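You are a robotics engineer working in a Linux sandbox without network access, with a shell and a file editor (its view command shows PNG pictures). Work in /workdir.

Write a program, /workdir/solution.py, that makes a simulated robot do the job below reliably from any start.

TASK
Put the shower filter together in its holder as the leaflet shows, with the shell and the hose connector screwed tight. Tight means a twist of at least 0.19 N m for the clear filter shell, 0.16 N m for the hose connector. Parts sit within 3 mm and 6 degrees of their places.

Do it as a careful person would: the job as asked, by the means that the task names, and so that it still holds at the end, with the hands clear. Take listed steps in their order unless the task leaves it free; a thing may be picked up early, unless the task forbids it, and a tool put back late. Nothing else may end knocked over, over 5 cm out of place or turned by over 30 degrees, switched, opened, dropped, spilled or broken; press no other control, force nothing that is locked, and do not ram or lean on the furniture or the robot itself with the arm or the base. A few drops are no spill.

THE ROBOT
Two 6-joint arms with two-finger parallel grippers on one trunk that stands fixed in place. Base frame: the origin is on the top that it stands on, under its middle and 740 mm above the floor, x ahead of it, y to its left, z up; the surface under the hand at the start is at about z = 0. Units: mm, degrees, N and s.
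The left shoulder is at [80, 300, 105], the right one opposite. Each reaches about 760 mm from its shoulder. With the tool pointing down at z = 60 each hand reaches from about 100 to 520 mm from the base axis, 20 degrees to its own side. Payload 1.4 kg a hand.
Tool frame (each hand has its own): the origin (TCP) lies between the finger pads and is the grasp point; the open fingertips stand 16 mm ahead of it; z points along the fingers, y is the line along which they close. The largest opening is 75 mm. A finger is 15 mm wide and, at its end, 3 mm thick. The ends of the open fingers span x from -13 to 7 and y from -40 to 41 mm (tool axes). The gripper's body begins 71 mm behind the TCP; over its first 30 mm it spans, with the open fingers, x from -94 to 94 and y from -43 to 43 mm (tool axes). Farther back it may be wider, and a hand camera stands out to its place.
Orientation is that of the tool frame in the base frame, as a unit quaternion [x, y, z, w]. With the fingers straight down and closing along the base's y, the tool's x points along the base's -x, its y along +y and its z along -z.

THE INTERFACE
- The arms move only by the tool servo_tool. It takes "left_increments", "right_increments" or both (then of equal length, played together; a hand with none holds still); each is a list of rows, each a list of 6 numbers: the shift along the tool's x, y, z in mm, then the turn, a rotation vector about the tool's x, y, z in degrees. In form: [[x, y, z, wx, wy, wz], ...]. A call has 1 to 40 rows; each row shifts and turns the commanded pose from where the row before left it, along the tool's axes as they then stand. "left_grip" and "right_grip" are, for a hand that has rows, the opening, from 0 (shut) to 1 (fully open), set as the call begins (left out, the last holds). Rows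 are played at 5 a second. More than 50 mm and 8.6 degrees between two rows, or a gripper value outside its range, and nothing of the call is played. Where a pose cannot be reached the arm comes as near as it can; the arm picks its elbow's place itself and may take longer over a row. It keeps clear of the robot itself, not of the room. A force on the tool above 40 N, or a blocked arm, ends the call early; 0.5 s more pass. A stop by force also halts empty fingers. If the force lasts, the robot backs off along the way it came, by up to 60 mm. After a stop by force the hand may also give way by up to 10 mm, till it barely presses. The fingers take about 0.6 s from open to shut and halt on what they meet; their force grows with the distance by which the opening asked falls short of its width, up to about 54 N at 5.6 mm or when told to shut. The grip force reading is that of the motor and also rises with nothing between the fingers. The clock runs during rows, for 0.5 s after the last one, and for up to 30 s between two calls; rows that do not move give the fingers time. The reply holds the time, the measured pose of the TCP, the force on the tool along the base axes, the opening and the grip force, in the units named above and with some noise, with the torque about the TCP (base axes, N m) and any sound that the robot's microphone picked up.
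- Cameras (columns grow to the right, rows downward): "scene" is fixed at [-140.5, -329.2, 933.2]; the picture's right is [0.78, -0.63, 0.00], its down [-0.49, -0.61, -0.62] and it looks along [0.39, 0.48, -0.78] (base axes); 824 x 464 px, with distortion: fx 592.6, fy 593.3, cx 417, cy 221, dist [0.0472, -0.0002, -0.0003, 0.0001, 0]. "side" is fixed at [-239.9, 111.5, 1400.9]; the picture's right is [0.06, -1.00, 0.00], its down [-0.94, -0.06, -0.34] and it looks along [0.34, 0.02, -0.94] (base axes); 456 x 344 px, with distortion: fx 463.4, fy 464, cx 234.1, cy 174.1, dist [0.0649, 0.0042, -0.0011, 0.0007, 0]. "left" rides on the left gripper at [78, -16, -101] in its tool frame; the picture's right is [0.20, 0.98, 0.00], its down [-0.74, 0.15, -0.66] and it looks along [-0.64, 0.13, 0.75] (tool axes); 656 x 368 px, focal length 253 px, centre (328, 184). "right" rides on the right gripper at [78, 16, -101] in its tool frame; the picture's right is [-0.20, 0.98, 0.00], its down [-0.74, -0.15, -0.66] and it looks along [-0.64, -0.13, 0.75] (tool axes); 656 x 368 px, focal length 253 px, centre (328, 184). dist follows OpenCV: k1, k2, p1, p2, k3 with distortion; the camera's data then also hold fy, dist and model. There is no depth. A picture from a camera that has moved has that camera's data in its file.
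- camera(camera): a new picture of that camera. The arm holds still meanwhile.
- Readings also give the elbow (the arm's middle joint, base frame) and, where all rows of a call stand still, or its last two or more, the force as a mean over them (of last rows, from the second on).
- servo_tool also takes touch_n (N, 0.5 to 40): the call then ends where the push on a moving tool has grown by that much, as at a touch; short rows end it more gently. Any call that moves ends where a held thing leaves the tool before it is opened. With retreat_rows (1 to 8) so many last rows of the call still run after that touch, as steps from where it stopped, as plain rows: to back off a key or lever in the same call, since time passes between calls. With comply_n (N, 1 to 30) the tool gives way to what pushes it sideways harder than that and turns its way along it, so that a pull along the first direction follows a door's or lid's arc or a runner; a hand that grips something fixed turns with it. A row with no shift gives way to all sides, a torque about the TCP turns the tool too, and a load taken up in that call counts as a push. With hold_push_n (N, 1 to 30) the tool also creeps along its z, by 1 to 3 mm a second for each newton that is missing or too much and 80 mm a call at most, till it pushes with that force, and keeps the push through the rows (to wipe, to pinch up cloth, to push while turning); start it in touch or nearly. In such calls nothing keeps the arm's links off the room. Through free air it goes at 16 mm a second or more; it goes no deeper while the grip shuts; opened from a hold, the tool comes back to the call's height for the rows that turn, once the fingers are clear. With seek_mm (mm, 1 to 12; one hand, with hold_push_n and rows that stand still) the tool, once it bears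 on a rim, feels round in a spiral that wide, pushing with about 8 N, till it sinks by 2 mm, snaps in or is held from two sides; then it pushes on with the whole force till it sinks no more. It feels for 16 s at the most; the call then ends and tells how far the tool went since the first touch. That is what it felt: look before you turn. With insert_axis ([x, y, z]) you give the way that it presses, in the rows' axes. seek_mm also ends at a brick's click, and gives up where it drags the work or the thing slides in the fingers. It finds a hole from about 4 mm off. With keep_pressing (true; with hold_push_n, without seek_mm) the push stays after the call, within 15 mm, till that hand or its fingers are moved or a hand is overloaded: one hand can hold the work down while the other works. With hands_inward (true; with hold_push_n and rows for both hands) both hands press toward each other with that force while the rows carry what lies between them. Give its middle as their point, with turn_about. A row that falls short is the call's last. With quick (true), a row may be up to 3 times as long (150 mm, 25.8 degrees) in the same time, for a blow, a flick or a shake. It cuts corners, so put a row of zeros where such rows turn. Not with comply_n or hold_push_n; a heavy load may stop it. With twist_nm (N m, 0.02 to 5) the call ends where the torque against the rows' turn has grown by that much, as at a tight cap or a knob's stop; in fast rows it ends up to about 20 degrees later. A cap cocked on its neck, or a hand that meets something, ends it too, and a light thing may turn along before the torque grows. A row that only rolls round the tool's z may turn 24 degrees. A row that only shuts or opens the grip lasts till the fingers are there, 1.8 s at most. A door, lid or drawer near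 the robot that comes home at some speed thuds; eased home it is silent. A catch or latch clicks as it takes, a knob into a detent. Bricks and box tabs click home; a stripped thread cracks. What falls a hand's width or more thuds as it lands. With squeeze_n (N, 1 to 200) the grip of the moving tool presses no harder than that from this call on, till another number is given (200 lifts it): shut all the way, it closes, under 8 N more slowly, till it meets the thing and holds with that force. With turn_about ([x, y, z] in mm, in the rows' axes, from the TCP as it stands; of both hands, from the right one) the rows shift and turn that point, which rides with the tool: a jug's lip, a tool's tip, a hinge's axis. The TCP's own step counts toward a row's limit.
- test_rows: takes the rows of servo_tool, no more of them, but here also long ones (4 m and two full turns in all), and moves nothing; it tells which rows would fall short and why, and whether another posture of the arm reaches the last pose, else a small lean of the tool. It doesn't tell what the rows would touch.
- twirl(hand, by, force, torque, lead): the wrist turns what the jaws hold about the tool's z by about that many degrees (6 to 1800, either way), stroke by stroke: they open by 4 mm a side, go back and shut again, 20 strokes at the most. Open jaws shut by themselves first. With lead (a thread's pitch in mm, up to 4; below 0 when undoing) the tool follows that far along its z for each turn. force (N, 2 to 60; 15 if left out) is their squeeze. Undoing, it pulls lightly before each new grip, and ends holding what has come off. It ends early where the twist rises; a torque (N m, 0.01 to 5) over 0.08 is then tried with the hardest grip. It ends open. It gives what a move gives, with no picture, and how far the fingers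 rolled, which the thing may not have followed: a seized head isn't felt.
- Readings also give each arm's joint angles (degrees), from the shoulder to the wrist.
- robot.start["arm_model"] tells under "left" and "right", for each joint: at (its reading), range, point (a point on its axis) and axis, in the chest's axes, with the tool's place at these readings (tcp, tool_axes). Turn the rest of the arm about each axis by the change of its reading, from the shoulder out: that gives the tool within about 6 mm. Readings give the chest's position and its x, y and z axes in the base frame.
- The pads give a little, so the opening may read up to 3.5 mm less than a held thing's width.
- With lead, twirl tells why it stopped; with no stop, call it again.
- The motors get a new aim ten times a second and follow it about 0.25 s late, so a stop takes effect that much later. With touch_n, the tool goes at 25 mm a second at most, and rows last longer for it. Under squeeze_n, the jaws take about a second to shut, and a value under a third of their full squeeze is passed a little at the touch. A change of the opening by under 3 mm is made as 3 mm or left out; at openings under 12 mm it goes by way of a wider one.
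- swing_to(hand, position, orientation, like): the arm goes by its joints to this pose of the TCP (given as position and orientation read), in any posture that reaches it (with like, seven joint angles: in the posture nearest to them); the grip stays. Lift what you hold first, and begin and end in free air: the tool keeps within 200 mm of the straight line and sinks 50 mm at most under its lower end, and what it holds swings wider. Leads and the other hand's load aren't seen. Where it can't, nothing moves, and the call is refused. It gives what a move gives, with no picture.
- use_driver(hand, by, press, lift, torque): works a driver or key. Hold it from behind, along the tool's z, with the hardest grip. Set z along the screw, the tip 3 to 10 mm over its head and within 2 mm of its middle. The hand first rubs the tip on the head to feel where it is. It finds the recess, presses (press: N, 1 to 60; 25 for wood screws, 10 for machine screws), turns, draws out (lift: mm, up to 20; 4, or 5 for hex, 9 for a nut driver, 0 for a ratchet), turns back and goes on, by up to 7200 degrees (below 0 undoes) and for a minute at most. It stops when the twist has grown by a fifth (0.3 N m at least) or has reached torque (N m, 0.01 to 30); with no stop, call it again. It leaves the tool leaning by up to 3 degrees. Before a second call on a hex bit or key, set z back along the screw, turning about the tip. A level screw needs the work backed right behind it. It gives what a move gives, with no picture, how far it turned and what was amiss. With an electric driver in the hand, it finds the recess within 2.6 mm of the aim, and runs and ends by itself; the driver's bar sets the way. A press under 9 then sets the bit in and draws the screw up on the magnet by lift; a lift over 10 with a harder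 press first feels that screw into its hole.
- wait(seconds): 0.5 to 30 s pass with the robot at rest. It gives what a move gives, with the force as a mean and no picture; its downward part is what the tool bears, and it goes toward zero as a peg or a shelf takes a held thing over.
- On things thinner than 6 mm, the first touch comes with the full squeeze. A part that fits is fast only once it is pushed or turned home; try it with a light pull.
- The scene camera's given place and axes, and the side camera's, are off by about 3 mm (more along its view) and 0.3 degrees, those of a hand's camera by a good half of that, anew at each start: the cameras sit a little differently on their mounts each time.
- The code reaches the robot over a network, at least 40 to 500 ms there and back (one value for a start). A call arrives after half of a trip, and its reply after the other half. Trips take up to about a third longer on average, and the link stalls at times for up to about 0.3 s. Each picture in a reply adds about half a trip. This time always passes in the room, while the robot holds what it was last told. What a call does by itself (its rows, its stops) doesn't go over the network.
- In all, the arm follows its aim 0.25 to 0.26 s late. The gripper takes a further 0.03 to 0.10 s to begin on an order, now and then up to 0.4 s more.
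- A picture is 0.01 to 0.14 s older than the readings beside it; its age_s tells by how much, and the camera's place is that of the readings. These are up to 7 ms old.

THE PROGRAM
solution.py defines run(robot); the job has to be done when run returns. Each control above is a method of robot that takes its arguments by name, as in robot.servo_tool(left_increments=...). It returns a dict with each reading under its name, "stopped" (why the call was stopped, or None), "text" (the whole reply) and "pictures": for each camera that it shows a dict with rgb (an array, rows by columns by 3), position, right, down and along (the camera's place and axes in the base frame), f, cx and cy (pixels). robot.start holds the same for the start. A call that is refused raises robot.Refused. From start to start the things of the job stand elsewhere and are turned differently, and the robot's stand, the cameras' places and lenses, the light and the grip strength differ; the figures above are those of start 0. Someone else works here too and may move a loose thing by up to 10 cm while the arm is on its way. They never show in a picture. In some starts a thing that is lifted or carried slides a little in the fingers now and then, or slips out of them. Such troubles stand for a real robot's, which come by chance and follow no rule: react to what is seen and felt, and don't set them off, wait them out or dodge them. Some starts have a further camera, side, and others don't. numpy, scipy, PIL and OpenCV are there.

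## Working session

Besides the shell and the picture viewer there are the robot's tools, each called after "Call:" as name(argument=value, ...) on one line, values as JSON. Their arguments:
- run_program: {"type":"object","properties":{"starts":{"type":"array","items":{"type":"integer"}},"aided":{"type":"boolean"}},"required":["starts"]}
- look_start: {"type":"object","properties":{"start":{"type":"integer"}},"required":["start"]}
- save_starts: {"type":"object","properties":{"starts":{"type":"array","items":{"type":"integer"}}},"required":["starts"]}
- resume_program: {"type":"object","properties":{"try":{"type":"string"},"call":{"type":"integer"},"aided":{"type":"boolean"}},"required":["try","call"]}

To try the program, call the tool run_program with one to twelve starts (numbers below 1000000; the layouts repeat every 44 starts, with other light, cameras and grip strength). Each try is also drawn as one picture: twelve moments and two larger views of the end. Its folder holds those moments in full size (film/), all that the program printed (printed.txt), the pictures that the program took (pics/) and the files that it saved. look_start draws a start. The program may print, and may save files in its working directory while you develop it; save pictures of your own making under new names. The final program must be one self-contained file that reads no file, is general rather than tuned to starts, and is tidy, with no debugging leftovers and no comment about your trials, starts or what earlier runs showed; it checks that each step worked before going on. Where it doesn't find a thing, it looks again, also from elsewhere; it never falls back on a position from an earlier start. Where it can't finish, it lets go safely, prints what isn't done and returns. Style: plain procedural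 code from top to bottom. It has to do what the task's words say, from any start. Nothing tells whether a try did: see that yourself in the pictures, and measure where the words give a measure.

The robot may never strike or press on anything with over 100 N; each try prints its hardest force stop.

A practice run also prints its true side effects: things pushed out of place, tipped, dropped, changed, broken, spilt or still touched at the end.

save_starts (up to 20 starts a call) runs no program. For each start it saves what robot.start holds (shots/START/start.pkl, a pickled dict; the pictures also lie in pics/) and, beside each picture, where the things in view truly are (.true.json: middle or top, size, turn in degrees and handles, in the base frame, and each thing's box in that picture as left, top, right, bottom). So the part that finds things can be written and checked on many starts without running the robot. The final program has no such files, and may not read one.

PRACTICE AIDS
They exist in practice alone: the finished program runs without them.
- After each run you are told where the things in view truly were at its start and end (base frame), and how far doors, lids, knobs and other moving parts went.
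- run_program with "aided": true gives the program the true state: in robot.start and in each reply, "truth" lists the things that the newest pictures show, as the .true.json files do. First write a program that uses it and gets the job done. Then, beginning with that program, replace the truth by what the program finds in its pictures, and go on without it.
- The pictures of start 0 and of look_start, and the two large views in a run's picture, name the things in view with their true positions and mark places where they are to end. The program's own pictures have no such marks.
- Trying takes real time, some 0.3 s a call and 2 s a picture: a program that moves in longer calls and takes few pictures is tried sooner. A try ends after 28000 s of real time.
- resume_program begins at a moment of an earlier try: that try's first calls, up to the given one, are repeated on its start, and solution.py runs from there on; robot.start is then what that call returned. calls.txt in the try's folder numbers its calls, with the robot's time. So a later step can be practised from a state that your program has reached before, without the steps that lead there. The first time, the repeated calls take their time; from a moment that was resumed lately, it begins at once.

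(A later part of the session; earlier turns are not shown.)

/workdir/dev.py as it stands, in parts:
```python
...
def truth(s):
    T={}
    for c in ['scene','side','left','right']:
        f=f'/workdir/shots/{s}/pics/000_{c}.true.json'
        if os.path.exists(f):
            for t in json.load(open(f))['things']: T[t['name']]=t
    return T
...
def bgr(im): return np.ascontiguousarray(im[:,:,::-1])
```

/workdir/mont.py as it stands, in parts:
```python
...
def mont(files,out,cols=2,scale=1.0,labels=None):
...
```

```bash
cd /workdir; ls; ls src runs; cat src/kin.py; cat src/vis0.py
```

```text
cal1.pkl
cal1.py
cal2.py
cal3.py
cal4.py
dev.py
kin0.py
lay.py
mont.py
pics
runs
shots
solution.py
src
start0
v
runs:
004_start0
005_start0
005_start13
005_start2
005_start8
006_start8

src:
exp2.py
exp3.py
kin.py
vis0.py
import numpy as np
import cv2
from scipy.spatial.transform import Rotation

SIDE = {"left": 1.0, "right": -1.0}
UP = np.array([0.0, 0.0, 1.0])
DOWNWARD = np.diag([-1.0, 1.0, -1.0])
UPPER_ARM, FOREARM, WRIST_DROP = 264.0, np.array([245.0, 0.0, 60.0]), 74.0
WRIST_TO_TCP = np.array([44.0, 0.0, 166.3])
LOW = np.array([-148.0, -88.0, -88.0, -178.0, -88.0, -118.0])
HIGH = np.array([148.0, 118.0, 85.0, -2.0, 88.0, 118.0])


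def turn(axis, degrees):
    """Rotation matrices about the base axis 0, 1 or 2."""
    angle = np.radians(np.asarray(degrees, float))
    i, j = (axis + 1) % 3, (axis + 2) % 3
    m = np.zeros(angle.shape + (3, 3))
    m[..., axis, axis] = 1.0
    m[..., i, i] = m[..., j, j] = np.cos(angle)
    m[..., j, i] = np.sin(angle)
    m[..., i, j] = -np.sin(angle)
    return m


def frame(place, axes=np.eye(3)):
    place, axes = np.asarray(place, float), np.asarray(axes, float)
    m = np.zeros(np.broadcast_shapes(place.shape[:-1], axes.shape[:-2]) + (4, 4))
    m[..., :3, :3], m[..., :3, 3], m[..., 3, 3] = axes, place, 1.0
    return m


def arm_points(hand, q):
    """Shoulder, elbow, wrist and the tool's pose for joint angles q (one set or many)."""
    q = np.asarray(q, float)
    swing = turn(2, q[..., 0])
    shoulder = np.array([60.0, 300.0 * SIDE[hand], 105.0]) + 20.0 * swing[..., 0]
    elbow = shoulder + UPPER_ARM * (swing @ turn(1, q[..., 1]))[..., 2]
    wrist = elbow + swing @ turn(1, q[..., 1] + q[..., 2]) @ FOREARM
    pitch = swing @ turn(1, q[..., 1] + q[..., 2] + q[..., 3])
    axes = pitch @ turn(0, q[..., 4]) @ turn(2, q[..., 5]) @ DOWNWARD
    return shoulder, elbow, wrist, frame(wrist - WRIST_DROP * pitch[..., 2] + axes @ WRIST_TO_TCP, axes)


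def tool_pose(hand, q):
    return arm_points(hand, q)[3]


def joints_for(hand, pose):
    """Joint angles for tool poses; nan where the arm is too short."""
    axes = pose[..., :3, :3]
    centre = pose[..., :3, 3] - axes @ WRIST_TO_TCP - [60.0, 300.0 * SIDE[hand], 105.0]
    swing = np.degrees(np.arctan2(centre[..., 1], centre[..., 0]))
    m = turn(2, -swing) @ axes @ DOWNWARD
    pitch = np.arctan2(m[..., 0, 2], m[..., 2, 2])
    lean = np.degrees(np.arcsin(np.clip(-m[..., 1, 2], -1, 1)))
    roll = np.degrees(np.arctan2(m[..., 1, 0], m[..., 1, 1]))
    out = np.hypot(centre[..., 0], centre[..., 1]) - 20.0 + WRIST_DROP * np.sin(pitch)
    up = centre[..., 2] + WRIST_DROP * np.cos(pitch)
    fore = np.linalg.norm(FOREARM)
    cosine = (out ** 2 + up ** 2 - UPPER_ARM ** 2 - fore ** 2) / (2 * UPPER_ARM * fore)
    bend = np.arccos(np.where(np.abs(cosine) < 1, cosine, np.nan))
    shoulder = np.degrees(np.arctan2(out, up) - np.arctan2(fore * np.sin(bend), UPPER_ARM + fore * np.cos(bend)))
    elbow = np.degrees(bend - np.arctan2(FOREARM[0], FOREARM[2]))
    return np.stack([swing, shoulder, elbow, np.degrees(pitch) - shoulder - elbow, lean, roll], -1)


def joint_room(q):
    """Degrees left to the nearest joint stop; negative beyond it."""
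    return np.nan_to_num(np.minimum(q - LOW, HIGH - q).min(-1), nan=-99.0)


def read_pose(reply, hand):
    return frame(reply[hand + "_position"], Rotation.from_quat(reply[hand + "_orientation"]).as_matrix())


def rows_between(poses):
    rows = []
    for a, b in zip(poses[:-1], poses[1:]):
        step = np.linalg.inv(a) @ b
        rows.append(step[:3, 3].tolist() + Rotation.from_matrix(step[:3, :3]).as_rotvec(degrees=True).tolist())
    return rows
from scipy.ndimage import map_coordinates
inv = np.linalg.inv

def apply(pose, points):
    return points @ np.swapaxes(pose[..., :3, :3], -1, -2) + pose[..., None, :3, 3]

def nudge(x):
    return frame(x[:3], Rotation.from_rotvec(x[3:6], degrees=True).as_matrix())

def make_view(pic):
    image = cv2.cvtColor(np.ascontiguousarray(pic["rgb"]), cv2.COLOR_RGB2YCrCb).astype(np.float32)
    lens = np.array([[pic["f"], 0, pic["cx"]], [0, pic.get("fy", pic["f"]), pic["cy"]], [0, 0, 1]])
    if "dist" in pic:
        image = cv2.undistort(image, lens, np.asarray(pic["dist"], float))
    lum = 110 * np.log(image[..., :1] + 40)
    soft = cv2.GaussianBlur(np.dstack([lum, 1.5 * image[..., 1:]]), (0, 0), 0.7)
    gx, gy = cv2.Sobel(soft, -1, 1, 0, scale=0.125), cv2.Sobel(soft, -1, 0, 1, scale=0.125)
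    axes = Rotation.from_matrix(np.array([pic["right"], pic["down"], pic["along"]]).T).as_matrix()
    return dict(lens=lens, pose=frame(pic["position"], axes), gx=gx, gy=gy, rgb=pic["rgb"],
                free=np.ones(image.shape[:2], np.uint8))

def pixels(view, points):
    return points[..., :2] / np.maximum(points[..., 2:], 1.0) * np.diag(view["lens"])[:2] + view["lens"][:2, 2] + PIXEL_OFFSET
PIXEL_OFFSET = -0.5

def blocked(points, eye, solids):
    d = eye - points
    a = np.maximum((d[:, :2] ** 2).sum(1), 1e-9)
    b = (points[:, :2] * d[:, :2]).sum(1) / a
    c = (points[:, :2] ** 2).sum(1)
    dz = np.where(np.abs(d[:, 2]) < 1e-6, 1e-6, d[:, 2])
    hit = np.zeros(len(points), bool)
    for r, z0, z1 in solids:
        root = b * b - (c - (r - 0.3) ** 2) / a
        half = np.sqrt(np.maximum(root, 0))
        t0, t1 = (z0 + 0.2 - points[:, 2]) / dz, (z1 - 0.2 - points[:, 2]) / dz
        hit |= np.maximum(np.maximum(-b - half, np.minimum(t0, t1)), 0) < np.minimum(np.minimum(-b + half, np.maximum(t0, t1)), 1)
    return hit

def contour(shape, eye, step, cull=None):
    P, T, O, K = [], [], [], []
    def line(a, b, out, n, tone):
        P.append(a + np.outer((np.arange(n) + 0.5) / n, b - a)); T.append(np.tile((b - a) / np.linalg.norm(b - a), (n, 1))); O.append(np.tile(out,(n,1))); K.extend([tone]*n)
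    for x, y, z, r, n, tone in shape.get("rings", []):
        a = np.linspace(0, 2 * np.pi, n, endpoint=False)
        o = np.stack([np.cos(a), np.sin(a), 0 * a], 1)
        P.append(r * o + [x, y, z]); T.append(np.cross(UP, o)); O.append(o); K.extend([tone]*n)
    for r, z0, z1, n, tone in shape.get("walls", []):
        spread = np.arccos(min(r / max(np.hypot(*eye[:2]), 1e-6), 1.0))
        for a in np.arctan2(eye[1], eye[0]) + np.array([spread, -spread]):
            o = np.array([np.cos(a), np.sin(a), 0])
            line(r * o + z0 * UP, r * o + z1 * UP, o, n, tone)
    if "plate" in shape:
        w,l,h,bev=shape["plate"]
        for o,half,length in (([1,0,0],w,l),([-1,0,0],w,l),([0,1,0],l,w),([0,-1,0],l,w)):
            o=np.array(o,float); t=np.cross(UP,o)*(length-4)
            if o@eye>half+0.3*eye[2]:
                line(o*(half-bev)+(h-bev)*UP-t,o*(half-bev)+(h-bev)*UP+t,o,16,1)
                line(o*half-t,o*half+t,o,16,-1)
            elif o@eye>half:
                line(o*half-t,o*half+t,o,16,-1)
            else:
                line(o*(half-bev)+(h-bev)*UP-t,o*(half-bev)+(h-bev)*UP+t,o,32,-1)
    P, T, O, K = np.vstack(P), np.vstack(T), np.vstack(O), np.array(K)
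    if cull is None:
        cull = ~blocked(P, eye, shape["solids"])
    return P[cull], T[cull], O[cull], K[cull], cull

def traced(view, pose, shape):
    P, T, O, K, cull = contour(shape, inv(pose)[:3, 3], 0)
    C = apply(pose, P)
    uv = pixels(view, C)
    t = pixels(view, apply(pose, P + 0.2 * T)) - uv
    n = np.stack([-t[:, 1], t[:, 0]], 1) / np.maximum(np.linalg.norm(t, axis=1, keepdims=True), 1e-9)
    n *= np.where(((pixels(view, apply(pose, P + 0.2 * O)) - uv) * n).sum(1, keepdims=True) < 0, -1, 1)
    h, w = view["free"].shape
    ok = (C[:, 2] > 20) & (uv[:, 0] > 2) & (uv[:, 0] < w - 3) & (uv[:, 1] > 2) & (uv[:, 1] < h - 3)
    ok[ok] = view["free"][uv[ok, 1].round().astype(int), uv[ok, 0].round().astype(int)] > 0
    cull = cull.copy(); cull[cull] = ok
    return P[ok], uv[ok], n[ok], K[ok], cull

def strength(view, uv, n, tone, offsets):
    t = n[:, ::-1] * [1, -1]
    total = 0
    for side in (-1.0, 0.0, 1.0):
        at = (uv[:, None] + offsets[None, :, None] * n[:, None] + side * t[:, None]).astype(np.float32)
        total = total + np.dstack([cv2.remap(view[k], at[..., 0], at[..., 1], cv2.INTER_CUBIC) for k in ("gx", "gy")]) / 3
    across = total[..., :3] * n[:, None, :1] + total[..., 3:] * n[:, None, 1:]
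    along = total[..., :3] * t[:, None, :1] + total[..., 3:] * t[:, None, 1:]
    across[..., 0] *= across[..., 0] * tone[:, None] <= 0
    return np.sqrt(np.maximum((across ** 2).sum(-1) - 1.5 * (along ** 2).sum(-1), 0))

def nearest_edges(view, uv, n, tone, reach):
    offsets = np.arange(-np.ceil(reach * 2) - 1, np.ceil(reach * 2) + 2) * 0.5
    s = strength(view, uv, n, tone, offsets)
    mid = s[:, 1:-1]
    peak = (mid >= s[:, :-2]) & (mid > s[:, 2:])
    merit = peak * mid / (mid + 6.0) * np.exp(-0.5 * (offsets[1:-1] / (0.7 * reach)) ** 2)
    k, i = merit.argmax(1) + 1, np.arange(len(uv))
    a, b, c = s[i, k - 1], s[i, k], s[i, k + 1]
    shift = offsets[k] + 0.25 * np.clip((a - c) / np.minimum(a - 2 * b + c, -1e-6), -1, 1)
    return shift, (merit.max(1) > 0) * b / (b + 6.0)

def response_maps(view, spread):
    g = np.dstack([view["gx"],view["gy"]])
    xx, xy, yy = (g[..., :3] ** 2).sum(-1), (g[..., :3] * g[..., 3:]).sum(-1), (g[..., 3:] ** 2).sum(-1)
    maps = []
    for a in np.arange(12) * np.pi / 12:
        e = (xx - yy) * np.cos(2 * a) + 2 * xy * np.sin(2 * a) - 0.6 * (xx + yy)
        e = np.sqrt(np.maximum(e, 0) / 0.4)
        e = (e / (e + 8)).astype(np.float32)
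        e = cv2.GaussianBlur(cv2.dilate(e, np.ones((spread, spread), np.uint8)), (0, 0), spread / 3)
        maps.append(e * view["free"] + 0.15 * (1 - view["free"]))
    return np.array(maps)

def slide(view, pose, shape, reach, turns=(0,), scales=(1,), keep=3):
    maps = np.pad(response_maps(view, 3), ((0, 0), (reach, reach), (reach, reach)), constant_values=0.15)
    found = []
    ray = pose[:3, 3] / np.linalg.norm(pose[:3, 3])
    for a in turns:
        for s in scales:
            trial = frame([0, 0, 0], Rotation.from_rotvec(ray * a, degrees=True).as_matrix()) @ pose
            trial[:3, 3] *= s
            _, uv, n, _, _ = traced(view, trial, shape)
            bins = np.round(np.arctan2(n[:, 1], n[:, 0]) / np.pi * 12).astype(int) % 12
            total = np.zeros((2 * reach + 1, 2 * reach + 1), np.float32)
            for (u, v), b in zip(uv.round().astype(int), bins):
                total += maps[b, v:v + 2 * reach + 1, u:u + 2 * reach + 1]
            v, u = np.unravel_index(total.argmax(), total.shape)
            if not len(uv): continue
            c = uv.mean(0)
            r0, r1 = (inv(view["lens"]) @ np.append(p, 1) for p in (c, c + [u - reach, v - reach]))
            swing = np.cross(r0, r1) / np.linalg.norm(r0) / np.linalg.norm(r1)
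            found.append((total.max() / len(uv), frame([0, 0, 0], Rotation.from_rotvec(swing).as_matrix()) @ trial))
    found.sort(key=lambda f: -f[0])
    return [f[1] for f in found[:keep]]

def refine(items, sigma, reaches=(5, 4, 3, 2, 2, 1.5, 1.5), x=None):
    """items: (view, x -> (shape, pose in camera))"""
    sigma = np.asarray(sigma, float)
    x = np.zeros(len(sigma)) if x is None else x.copy()
    for reach in reaches:
        H, g = np.diag(sigma ** -2), -x / sigma ** 2
        sup=[]
        for view, model, idx in items:
            shape, pose = model(x)
            P, uv, n, K, cull = traced(view, pose, shape)
            if len(P) < 5: continue
            shift, w = nearest_edges(view, uv, n, K, reach)
            w = w / (1 + (shift / (0.4 * reach)) ** 2) ** 2
            sup.append(w)
            J = np.zeros((len(P), len(idx)))
            for j,k in enumerate(idx):
                y = x.copy(); y[k] += 0.01
                s2, p2 = model(y)
                P2 = P if s2 is shape else contour(s2, inv(pose)[:3, 3], 0, cull)[0]
                J[:, j] = ((pixels(view, apply(p2, P2)) - uv) * n).sum(1) / 0.01
            H[np.ix_(idx,idx)] += J.T @ (J * w[:, None]); g[idx] += J.T @ (w * shift)
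        x += np.linalg.solve(H, g)
    return x, H, (np.concatenate(sup).mean() if sup else 0)

def draw(view, pairs, scale=4, pad=15, box=None):
    uvs=[traced(view,p,s)[1] for s,p in pairs]
    al=np.vstack(uvs)
    h,w=view['free'].shape
    if box is None:
        if not len(al): al=np.array([[0,0],[50,50]])
        lo=np.maximum(al.min(0)-pad,0).astype(int); hi=np.minimum(al.max(0)+pad,[w,h]).astype(int)
    else: lo,hi=np.array(box[:2]),np.array(box[2:])
    if scale>20: scale=scale/max(hi-lo)
    im=cv2.resize(np.ascontiguousarray(view['rgb'][lo[1]:hi[1],lo[0]:hi[0],::-1]),None,fx=scale,fy=scale,interpolation=cv2.INTER_CUBIC)
    for k,uv in enumerate(uvs):
        for p in (uv-lo+.5)*scale-.5: cv2.circle(im,(int(round(p[0])),int(round(p[1]))),1,[(0,0,255),(0,255,0),(0,255,255),(255,0,255),(255,255,0)][k%5],-1)
    return im

FINGERS_RIGHT=[[(260,153),(248,170),(160,285),(140,320),(195,368),(510,368),(505,320),(540,258),(440,175),(400,128),(391,132),(424,300),(330,306),(322,283),(280,283),(272,170)]]
def mask_hand(view,hand):
    p=np.array(FINGERS_RIGHT[0])
    if hand=='left': p=p*[-1,1]+[655,0]
    m=np.zeros_like(view['free']); cv2.fillPoly(m,[p.astype(np.int32)],1)
    view['free']=1-cv2.dilate(m,np.ones((13,13),np.uint8))
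```

```bash
cd /workdir; cat dev.py mont.py; cat cal1.py; cat cal2.py; cat cal3.py; cat src/exp3.py
```

```text
import pickle,json,os,cv2,numpy as np
from scipy.spatial.transform import Rotation as Rot
from mont import mont
np.set_printoptions(precision=2,suppress=True,linewidth=200)
def start(s): return pickle.load(open(f'/workdir/shots/{s}/start.pkl','rb'))
def truth(s):
    T={}
    for c in ['scene','side','left','right']:
        f=f'/workdir/shots/{s}/pics/000_{c}.true.json'
        if os.path.exists(f):
            for t in json.load(open(f))['things']: T[t['name']]=t
    return T
def loadpic(path):
    p=json.load(open(path+'.json'))
    for k in ('position','right','down','along','dist'):
        if k in p: p[k]=np.array(p[k],float)
    p['rgb']=cv2.imread(path+'.png')[:,:,::-1].copy()
    return p
def proj(p,X):
    c=(np.asarray(X,float)-p['position'])@np.array([p['right'],p['down'],p['along']]).T
    x,y=c[...,0]/c[...,2],c[...,1]/c[...,2]
    if 'dist' in p:
        k1,k2,p1,p2,k3=p['dist'];r2=x*x+y*y;g=1+k1*r2+k2*r2*r2
        x,y=x*g+2*p1*x*y+p2*(r2+2*x*x),y*g+p1*(r2+2*y*y)+2*p2*x*y
    return np.stack([p['cx']+p['f']*x,p['cy']+p.get('fy',p['f'])*y],-1)
def ortho(p,x0,x1,y0,y1,z,res):
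    X,Y=np.meshgrid(np.arange(x1,x0,-res),np.arange(y1,y0,-res),indexing='ij')
    uv=proj(p,np.stack([X,Y,np.full_like(X,z,dtype=float)],-1)).astype(np.float32)
    return cv2.remap(p['rgb'],uv[...,0],uv[...,1],cv2.INTER_LINEAR)
def bgr(im): return np.ascontiguousarray(im[:,:,::-1])
import sys,cv2,numpy as np
def mont(files,out,cols=2,scale=1.0,labels=None):
    ims=[]
    for i,f in enumerate(files):
        im=cv2.imread(f) if isinstance(f,str) else f
        if scale!=1: im=cv2.resize(im,None,fx=scale,fy=scale,interpolation=cv2.INTER_AREA if scale<1 else cv2.INTER_CUBIC)
        im=im.copy()
        lab=labels[i] if labels else (f[-30:] if isinstance(f,str) else str(i))
        cv2.putText(im,lab,(4,14),cv2.FONT_HERSHEY_SIMPLEX,0.45,(0,255,255),1)
        ims.append(im)
    h=max(i.shape[0] for i in ims); w=max(i.shape[1] for i in ims)
    rows=(len(ims)+cols-1)//cols
    M=np.zeros((rows*h,cols*w,3),np.uint8)
    for k,im in enumerate(ims):
        r,c=divmod(k,cols); M[r*h:r*h+im.shape[0],c*w:c*w+im.shape[1]]=im
    cv2.imwrite(out,M)
if __name__=='__main__':
    mont(sys.argv[4:],sys.argv[1],int(sys.argv[2]),float(sys.argv[3]))
from dev import *
exec(open('src/kin.py').read()); exec(open('src/vis0.py').read())
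HOLD={0:(245,140),2:(250,-15),8:(303,-20),13:(305,40)}
def holder(g):
    w,l,h,sx,sy,sr,sz,rc,zc,rb,zb,rn,zn,ri,bev,zf=g
    rings=[(0,0,h,rc,24,-1),(0,0,zc,rc,32,1),(0,0,zb,rb,32,1),(0,0,zn,rn,48,1),(0,0,zn,ri,48,-1)]+[(a*sx,b*sy,sz,sr,10,1) for a in(-1,1) for b in(-1,1)]
    return dict(rings=rings,walls=[(rc,h,zc,3,-1),(rb,zc,zb,4,0),(rn,zb,zn,3,0)],solids=[(rc,h,zc),(rb,zc,zb),(rn,zb,zn)],plate=(w,l,h,bev))
G0=np.array([50,65,10,38,53,3.5,11,35,26,29,48,26,60,22.5,0.3,45])
if __name__=='__main__':
  obs=[]
  G=G0
  for s in HOLD:
    L=pickle.load(open(f'runs/005_start{s}/log.pkl','rb'))
    for i,e in enumerate(L):
        if 'hand' in e and 'pic' in e:
            v=make_view(e['pic']); mask_hand(v,e['hand'])
            sh=holder(G)
            P=inv(v['pose'])@frame([*HOLD[s],0])
            best=None
            for c in slide(v,P,sh,45,(-4,0,4),(.94,1,1.06),5):
                x,H,sup=refine([(v,lambda x:(sh,c@nudge(x)),list(range(6)))],[10,10,10,3,3,3])
                if best is None or sup>best[0]: best=(sup,c@nudge(x))
            obs.append(dict(s=s,i=i,v=v,P=best[1],sup=best[0],e=e))
  print(np.sort([o['sup'] for o in obs]))
  good=[o for o in obs if o['sup']>0.3]
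  n=len(G)
  items=[(o['v'],(lambda x,k=k,o=o:(holder(G+x[:n]),o['P']@nudge(x[n+6*k:n+6*k+6]))),list(range(n))+list(range(n+6*k,n+6*k+6))) for k,o in enumerate(good)]
  sig=np.array([2.]*n+[10,10,10,3,3,3]*len(good)); sig[[3,4]]=[2,0.001]; sig[2]=.001
  x,H,sup=refine(items,sig,(3,2,2,1.5,1.5,1.5,1.5,1.5))
  print(G+x[:n],np.sqrt(np.diag(inv(H)))[:n],sup)
  for k,o in enumerate(good): o['P']=o['P']@nudge(x[n+6*k:n+6*k+6])
  pickle.dump([{k:v for k,v in o.items() if k!='v'} for o in good],open('cal1.pkl','wb'))
  mont([draw(o['v'],[(holder(G+x[:n]),o['P'])],600) for o in good[::16]],'v/a.png',3)
from dev import *
exec(open('src/kin.py').read()); exec(open('src/vis0.py').read())
from scipy.optimize import least_squares
HOLD={0:(245,140),2:(250,-15),8:(303,-20),13:(305,40)}
obs=pickle.load(open('cal1.pkl','rb'))
def campose(p): return frame(p['position'],Rot.from_matrix(np.array([p['right'],p['down'],p['along']]).T).as_matrix())
def logm(M): return np.r_[M[:3,3],Rot.from_matrix(M[:3,:3]).as_rotvec(degrees=True)]
MOUNT={}
for h in SIDE:
    A=np.array([inv(read_pose(o['e']['reply'],h))@campose(o['e']['pic']) for o in obs if o['e']['hand']==h])
    MOUNT[h]=frame(A[:,:3,3].mean(0),Rot.from_matrix(A[:,:3,:3]).mean().as_matrix())
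    print(h,MOUNT[h][:3].round(4).tolist(),A[:,:3,3].std(0), logm(MOUNT[h]))
def torques(h,q):
    # gravity torques (Nm) by point masses
    def U(q):
        s,e,w,T=arm_points(h,q)
        c=T[:3,3]-T[:3,:3]@WRIST_TO_TCP
        return 9.81e-3*(1.47*(s[2]+e[2])/2+0.98*(e[2]+w[2])/2+0.47*(w[2]+c[2])/2+0.4*c[2]+0.7*(c+T[:3,:3]@[0,0,75])[2])
    return np.array([(U(q+np.eye(6)[j]*.01)-U(q))/np.radians(.01) for j in range(6)])
for o in obs:
    h=o['e']['hand']; o['q']=joints_for(h,campose(o['e']['pic'])@inv(MOUNT[h])); o['tau']=torques(h,o['q']); o['dir']=np.sign(o['e']['q1']-o['e']['q0'])
if __name__=='__main__':
 for s in HOLD:
  for h in SIDE:
    O=[o for o in obs if o['s']==s and o['e']['hand']==h]
    # joint-space error: true joints - read joints
    Hf=frame([*HOLD[s],0])
    def res(x,mode):
        r=[]
        for o in O:
            dq=x[:6]+(x[14:20]*o['tau'] if mode>0 else 0)+(x[20:26]*o['dir'] if mode>1 else 0)+(x[26:32]*np.tanh(o['tau']/0.1) if mode>2 else 0)
            C=tool_pose(h,o['q']+dq)@MOUNT[h]@nudge(x[6:12])
            Pm=inv(C)@frame([HOLD[s][0]+x[12],HOLD[s][1]+x[13],0])
            D=logm(frame([0,0,-40])@inv(Pm)@o['P']@frame([0,0,40]))
            r.append(D/[.7,.7,.7,.3,.3,.3])
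        return np.r_[np.ravel(r),x/np.array([3]*6+[2,2,2,.2,.2,.2]+[10,10]+[.5]*6+[.5]*6+[1]*6)]
    for mode in (0,1,2,3):
        f=least_squares(res,np.zeros(32),args=(mode,),loss='soft_l1')
        r=res(f.x,mode)[:6*len(O)].reshape(-1,6)*[.7,.7,.7,.3,.3,.3]
        print(s,h[0],len(O),mode,'rms',r.std(0),'off',f.x[:6].round(1),*([] if mode<1 else ['k',f.x[15:19]]),*([] if mode<2 else ['dir',f.x[20:26].round(1)]),*([] if mode<3 else ['play',f.x[27:31].round(1),'m',f.x[6:14].round(1)]))
import sys
from cal2 import *
def calib(s,h):
    O=[o for o in obs if o['s']==s and o['e']['hand']==h]
    def res(x):
        r=[]
        for o in O:
            C=tool_pose(h,o['q']+x[:6])@MOUNT[h]@nudge(x[6:12])
            Pm=inv(C)@frame([HOLD[s][0]+x[12],HOLD[s][1]+x[13],0])
            r.append(logm(frame([0,0,-40])@inv(Pm)@o['P']@frame([0,0,40]))/[.7,.7,.7,.3,.3,.3])
        return np.r_[np.ravel(r),x/np.array([3]*6+[2,2,2,.2,.2,.2]+[4,4])]
    return least_squares(res,np.zeros(14),loss='soft_l1').x
SH={
'filter strainer':(lambda g:dict(rings=[(0,0,0,g[0],24,0),(0,0,g[1],g[0],32,0),(0,0,g[1],g[2],32,0),(0,0,g[4],g[3],16,1)],walls=[(g[3],g[1],g[4],6,0)],solids=[(g[0],0,g[1]),(g[3],g[1],g[4])]),[21,4,18,6.5,28],[0]),
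'carbon core':(lambda g:dict(rings=[(0,0,0,g[0],24,-1),(0,0,g[1],g[0],32,0),(0,0,g[1],g[2],24,-1)],walls=[(g[0],0,g[1],16,-1)],solids=[(g[0],0,g[1])]),[13,75,7],[1]),
'pleated sleeve':(lambda g:dict(rings=[(0,0,0,g[0],24,0),(0,0,g[1],g[0],32,1),(0,0,g[1],g[2],24,-1)],walls=[(g[0],0,g[1],16,0)],solids=[(g[0],0,g[1])]),[20.5,75,14],[1]),
'hose connector':(lambda g:dict(rings=[(0,0,0,g[0],24,-1),(0,0,g[1],g[0],32,1),(0,0,g[3],g[2],24,0),(0,0,g[3],g[4],24,-1),(0,0,g[5],g[2],24,0)],walls=[(g[0],0,g[1],6,0),(g[2],g[5],g[3],6,0)],solids=[(g[0],0,g[1]),(g[2],g[1],g[3])]),[15,18,10,36,7.5,21],[3]),
'clear filter shell':(lambda g:dict(rings=[(0,0,0,g[0],48,0),(0,0,g[1],g[2],48,0),(0,0,g[3],g[2],48,0),(0,0,g[5],g[4],24,0)],walls=[(g[0],0,45,12,1),(g[6],52,g[1],12,1),(g[4],g[3],g[5],4,0)],solids=[(g[2],g[1],g[3]),(g[4],g[3],g[5])]),[28,84,28.5,89,10,101,29.5],[5])}
def partpose(t):
    if t['tilt']==0: return frame([*t['centre'][:2],0])
    R=turn(2,t['yaw'])@turn(1,90)
    return frame(np.array(t['centre'])-R[:,2]*50.5,R)
if __name__=='__main__':
  views=[]
  for s in HOLD:
    X={h:calib(s,h) for h in SIDE}
    L=[(e['hand'],e['pic'],e['truth']) for e in pickle.load(open(f'runs/005_start{s}/log.pkl','rb')) if 'hand' in e and 'pic' in e]
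    if s==0: L+=[(list(c['pictures'])[0],list(c['pictures'].values())[0],c['truth']) for c in pickle.load(open('runs/004_start0/log.pkl','rb'))]
    for h,p,T in L:
        v=make_view(p); mask_hand(v,h); x=X[h]
        v['pose']=tool_pose(h,joints_for(h,v['pose']@inv(MOUNT[h]))+x[:6])@MOUNT[h]@nudge(x[6:12])
        views.append((v,T))
  ims=[]
  for name,(f,G,fixed) in SH.items():
    G=np.array(G,float); O=[]
    for v,T in views:
        for t in T:
            if t['name']!=name: continue
            best=None
            for flip in ([0,180] if t['tilt'] else [0]):
              P=inv(v['pose'])@partpose(dict(t,yaw=t['yaw']+flip)); sh=f(G)
              if np.linalg.norm(P[:3,3])>270 or P[2,3]<40: continue
              if len(traced(v,P,sh)[0])<0.8*len(contour(sh,inv(P)[:3,3],0)[0]): continue
              for c in slide(v,P,sh,14):
                x,H,sup=refine([(v,lambda x:(sh,c@nudge(x)),list(range(6)))],[4,4,4,.5,.5,.01])
                if best is None or sup>best[0]: best=(sup,c@nudge(x),v,flip)
            if best: O.append(best)
    O.sort(key=lambda o:-o[0]); O=O[:max(4,len(O)*2//3)]
    n=len(G)
    items=[(o[2],(lambda x,k=k,o=o:(f(G+x[:n]),o[1]@nudge(x[n+6*k:n+6*k+6]))),list(range(n))+list(range(n+6*k,n+6*k+6))) for k,o in enumerate(O)]
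    sig=np.array([2.]*n+[3,3,3,.4,.4,.01]*len(O)); sig[fixed]=.001
    x,H,sup=refine(items,sig,(3,2,2,1.5,1.5,1.5,1.5,1.5))
    print(name,len(O),G+x[:n],np.sqrt(np.diag(inv(H)))[:n],sup,[o[3] for o in O] if 'shell' in name else '')
    ks=np.argsort([np.linalg.norm(o[1][:3,3]) for o in O])[:4]
    ims+=[draw(O[k][2],[(f(G+x[:n]),O[k][1]@nudge(x[n+6*k:n+6*k+6]))],380,8) for k in ks]
  mont(ims,'v/a.png',4)
import pickle
def run(robot):
    r=robot.start
    aim={h:read_pose(r,h) for h in SIDE}
    log=[]
    def go(h,q1,**kw):
        nonlocal r
        q0=joints_for(h,aim[h]); pose=tool_pose(h,q1); q1=np.array(q1)
        n=int(max(1,np.ceil(np.linalg.norm(pose[:3,3]-aim[h][:3,3])/25),np.ceil(np.abs(q1-q0).sum()/8)))
        qs=q0+(q1-q0)*np.linspace(0,1,n+1)[:,None]
        rows=rows_between(tool_pose(h,qs))+[[0]*6]*3
        for i in range(0,len(rows),40):
            r=robot.servo_tool(**{h+'_increments':rows[i:i+40]},**kw)
        aim[h]=pose
    def pic(c,tag):
        log.append(dict(tag=tag,cam=c,pic=robot.camera(camera=c)['pictures'][c],reply={k:v for k,v in r.items() if k!='pictures'}))
    for h in SIDE:
        go(h,[0,5,-10,-15,0,0]); go(h,[35*SIDE[h],-15,10,-15,0,0])
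        for g in (1,.7,.4,0):
            go(h,[35*SIDE[h],-15,10,-15,0,0],**{h+'_grip':g}); pic(h,'open')
        go(h,[35*SIDE[h],-15,10,-15,0,0],**{h+'_grip':1})
    go('right',[90,-40,10,-30,0,0])
    for roll in (0,-45,-90,90):
        go('left',[-25,-10,0,-5,0,roll]); pic('right','other'); pic('scene','other')
    pickle.dump(log,open('log.pkl','wb'))
```

View /workdir/start0/pics/000_scene.png

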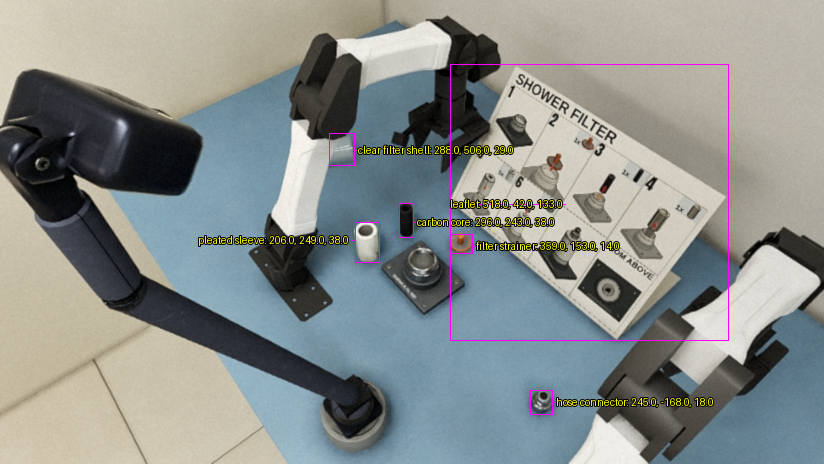

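```bash
cd /workdir; cat shots/0/pics/000_side.true.json; echo; ls runs/005_start0 runs/005_start0/pics | head -30; cat lay.py; python3 - <<'E'
from dev import *
for s in range(44):
    T=truth(s)
    print(s,' | '.join(f"{n.split()[-1][:5]} {t['centre'][0]:.0f},{t['centre'][1]:.0f}"+(f" y{t['yaw']:.0f}" if n.endswith('shell') or 'leaf' in n else '') for n,t in sorted(T.items())))
E
```

```text
{"time_s": 0.0, "things": [{"name": "filter strainer", "centre": [359.0, 153.0, 14.0], "size": [42.0, 42.0, 28.0], "yaw": -155.0, "tilt": 0, "foot_top_z": [0.0, 28.0], "box": [227, 140, 240, 152]}, {"name": "carbon core", "centre": [296.0, 243.0, 38.0], "size": [26.0, 26.0, 75.0], "yaw": 176.0, "tilt": 0, "foot_top_z": [0.0, 75.0], "box": [198, 151, 208, 167]}, {"name": "pleated sleeve", "centre": [206.0, 249.0, 38.0], "size": [41.0, 41.0, 75.0], "yaw": -72.0, "tilt": 0, "foot_top_z": [0.0, 75.0], "box": [191, 176, 206, 195]}, {"name": "clear filter shell", "centre": [288.0, 506.0, 29.0], "size": [59.0, 59.0, 101.0], "yaw": -24.0, "tilt": 90, "foot_top_z": [0.0, 59.0], "box": [107, 139, 137, 172]}, {"name": "hose connector", "centre": [245.0, -168.0, 18.0], "size": [30.0, 30.0, 36.0], "yaw": -60.0, "tilt": 0, "foot_top_z": [0.0, 36.0], "box": [327, 179, 338, 190]}, {"name": "leaflet", "centre": [518.0, 42.0, 133.0], "size": [420.0, 193.0, 265.0], "yaw": -88.0, "tilt": 0, "foot_top_z": [0.0, 265.0], "box": [202, 42, 349, 132]}]}
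runs/005_start0:
calls.txt
film
film.png
log.pkl
pics
printed.txt
solution.py

runs/005_start0/pics:
000_left.json
000_left.png
000_right.json
000_right.png
000_scene.json
000_scene.png
000_side.json
000_side.png
006_scene.json
006_scene.png
007_side.json
007_side.png
009_left.json
009_left.png
012_left.json
012_left.png
014_left.json
014_left.png
017_left.json
017_left.png
import json,glob,os,pickle
for s in range(44):
    T={}
    seen={}
    for c in ['scene','side','left','right']:
        f=f'shots/{s}/pics/000_{c}.true.json'
        if os.path.exists(f):
            for t in json.load(open(f))['things']:
                T[t['name']]=t; seen.setdefault(t['name'],'')
                seen[t['name']]+=c[:2]+','
    d=pickle.load(open(f'shots/{s}/start.pkl','rb'))
    print(s, list(d['pictures'].keys()), d['pictures']['scene']['position'], d['pictures']['scene']['rgb'].shape, d['left_position'],d['right_position'])
    for n,t in T.items():
        print('    ',n.ljust(20),t['centre'],t['size'],t['yaw'],t['tilt'],seen[n])
0 core 296,243 | shell 288,506 y-24 | strai 359,153 | conne 245,-168 | leafl 518,42 y-88 | sleev 206,249
1 core 209,67 | shell 152,-99 y-158 | strai 224,-382 | conne 418,-282 | leafl 605,-121 y-100 | sleev 361,-359
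2 core 306,-123 | shell 263,100 y141 | strai 216,-373 | conne 43,-108 | leafl 500,-48 y-85 | sleev 298,-263
3 core 358,189 | shell 385,51 y-96 | strai 115,-189 | conne 278,54 | leafl 625,-75 y-93 | sleev 354,-188
4 core 339,107 | shell 433,-39 y-27 | strai 35,-95 | conne 290,-94 | leafl 622,40 y-95 | sleev 146,-131
5 core 132,467 | shell 329,365 y149 | strai 135,18 | conne 302,135 | leafl 599,138 y-79 | sleev 409,-30
6 core 489,251 | shell 341,85 y-68 | strai 274,242 | conne 314,-87 | leafl 523,-93 y-90 | sleev 181,46
7 core 240,-56 | shell 293,228 y-93 | strai 308,63 | conne 134,-25 | leafl 494,52 y-99 | sleev 196,-110
8 core 374,81 | shell 389,248 y23 | strai 295,-396 | conne 408,-192 | leafl 606,23 y-100 | sleev 204,-239
9 core 250,-80 | shell 367,141 y60 | strai 155,211 | conne 410,-29 | leafl 560,89 y-93 | sleev 346,26
10 core 187,48 | shell 387,202 y-72 | strai 347,33 | conne 292,-102 | leafl 585,191 y-91 | sleev 301,-203
11 core 227,224 | shell 319,267 y91 | strai 152,-116 | conne 37,-153 | leafl 563,-92 y-95 | sleev 372,-150
12 core 268,397 | shell 140,159 y-152 | strai 208,-233 | conne 150,-10 | leafl 552,151 y-95 | sleev 96,70
13 core 337,218 | shell 159,37 y-140 | strai 315,-73 | conne 212,-160 | leafl 613,93 y-80 | sleev 306,126
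14 core 424,-43 | shell 387,95 y-99 | strai 269,-97 | conne 288,123 | leafl 564,-54 y-91 | sleev 264,190
15 core 362,58 | shell 405,-122 y-14 | strai 312,-28 | conne 174,-164 | leafl 581,-249 y-91 | sleev 120,-471
16 core 237,24 | shell 348,209 y159 | strai 383,-168 | conne 246,-76 | leafl 622,145 y-95 | sleev 450,130
17 core 416,100 | shell 293,188 y-106 | strai 371,-177 | conne 152,-141 | leafl 622,-22 y-81 | sleev 331,56
18 core 382,59 | shell 326,296 y104 | strai 173,101 | conne 212,-150 | leafl 573,54 y-89 | sleev 270,-225
19 core 461,283 | shell 328,167 y100 | strai 168,40 | conne 178,-123 | leafl 627,80 y-84 | sleev 182,-215
20 core 308,-149 | shell 325,161 y-165 | strai 190,-96 | conne 386,-199 | leafl 600,-77 y-81 | sleev 385,34
21 core 231,26 | shell 341,276 y31 | strai 130,119 | conne 131,-143 | leafl 604,174 y-91 | sleev 255,166
22 core 333,180 | shell 189,159 y81 | strai 203,-232 | conne 371,-181 | leafl 619,-119 y-95 | sleev 342,-332
23 core 378,231 | shell 197,41 y136 | strai 228,220 | conne 379,-95 | leafl 605,161 y-88 | sleev 378,58
24 core 315,74 | shell 300,245 y176 | strai 227,-42 | conne 318,2 | leafl 499,85 y-100 | sleev 172,87
25 core 329,44 | shell 333,261 y165 | strai 217,81 | conne 262,-216 | leafl 564,28 y-95 | sleev 164,-93
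26 core 316,249 | shell 297,157 y-119 | strai 159,-85 | conne 320,-264 | leafl 635,38 y-97 | sleev 239,-201
27 core 233,183 | shell 432,32 y-19 | strai 251,-180 | conne 396,-88 | leafl 627,107 y-83 | sleev 250,-48
28 core 218,87 | shell 412,43 y-2 | strai 380,-255 | conne 226,-23 | leafl 594,-4 y-90 | sleev 340,-127
29 core 341,207 | shell 190,194 y34 | strai 416,-187 | conne 222,-46 | leafl 609,83 y-78 | sleev 289,-50
30 core 141,51 | shell 277,270 y138 | strai 332,-13 | conne 202,-86 | leafl 551,42 y-97 | sleev 209,-191
31 core 249,1 | shell 232,202 y-164 | strai 262,-277 | conne 265,-71 | leafl 488,63 y-108 | sleev 106,-58
32 core 267,-106 | shell 398,-133 y176 | strai 226,148 | conne 190,-144 | leafl 635,58 y-89 | sleev 397,41
33 core 196,162 | shell 328,237 y94 | strai 379,116 | conne 189,-55 | leafl 620,71 y-94 | sleev 211,23
34 core 239,119 | shell 217,321 y96 | strai 351,33 | conne 125,-109 | leafl 517,12 y-88 | sleev 311,-132
35 core 168,73 | shell 335,186 y143 | strai 231,-6 | conne 269,-68 | leafl 571,-6 y-81 | sleev 233,-162
36 core 393,328 | shell 12,135 y-70 | strai 279,3 | conne 258,-180 | leafl 527,72 y-86 | sleev 332,-213
37 core 395,190 | shell 269,322 y-122 | strai 304,30 | conne 209,-196 | leafl 623,151 y-96 | sleev 287,-126
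38 core 273,179 | shell 215,-25 y-81 | strai 357,-3 | conne 290,-279 | leafl 603,-293 y-94 | sleev 391,-174
39 core 446,116 | shell 281,355 y-136 | strai 431,48 | conne 341,-203 | leafl 618,99 y-81 | sleev 278,-143
40 core 320,118 | shell 367,215 y-33 | strai 274,-83 | conne 318,-259 | leafl 576,128 y-97 | sleev 130,-101
41 core 336,212 | shell 393,319 y-142 | strai 323,-157 | conne 392,34 | leafl 622,-44 y-97 | sleev 439,-141
42 core 275,18 | shell 190,197 y-34 | strai 134,-202 | conne 346,-172 | leafl 526,39 y-98 | sleev 350,-271
43 core 309,332 | shell 269,227 y-157 | strai 288,137 | conne 337,-146 | leafl 548,147 y-86 | sleev 229,-85
```

```bash
cd /workdir; python3 - <<'E'
from dev import *
L=pickle.load(open('runs/006_start8/log.pkl','rb'))
ims=[bgr(L[i]['pic']['rgb']) for i in (8,10,12,14,4,7)]
mont(ims,'v/a.png',2,1.2)
for i in (8,10,12,14): print(L[i]['reply']['left_position'],L[i]['reply']['left_joint angles'],L[i]['pic']['position'])
E
```

```text
[263.2, 204.2, 219.7] [24.8, -10.4, 0.0, 91.2, 84.1, 89.3, -0.7] [  45.7 -210.8  303.7]
[287.2, 226.8, 223.6] [24.8, -10.3, 0.0, 91.0, 84.2, 89.4, -44.2] [  45.7 -210.8  303.9]
[319.8, 225.6, 231.7] [25.1, -10.3, 0.0, 90.9, 84.3, 89.6, -89.1] [  45.8 -210.8  304. ]
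[282.6, 145.5, 233.0] [25.1, -10.3, 0.0, 90.8, 84.3, 89.6, 89.5] [  45.8 -210.6  304.3]
```

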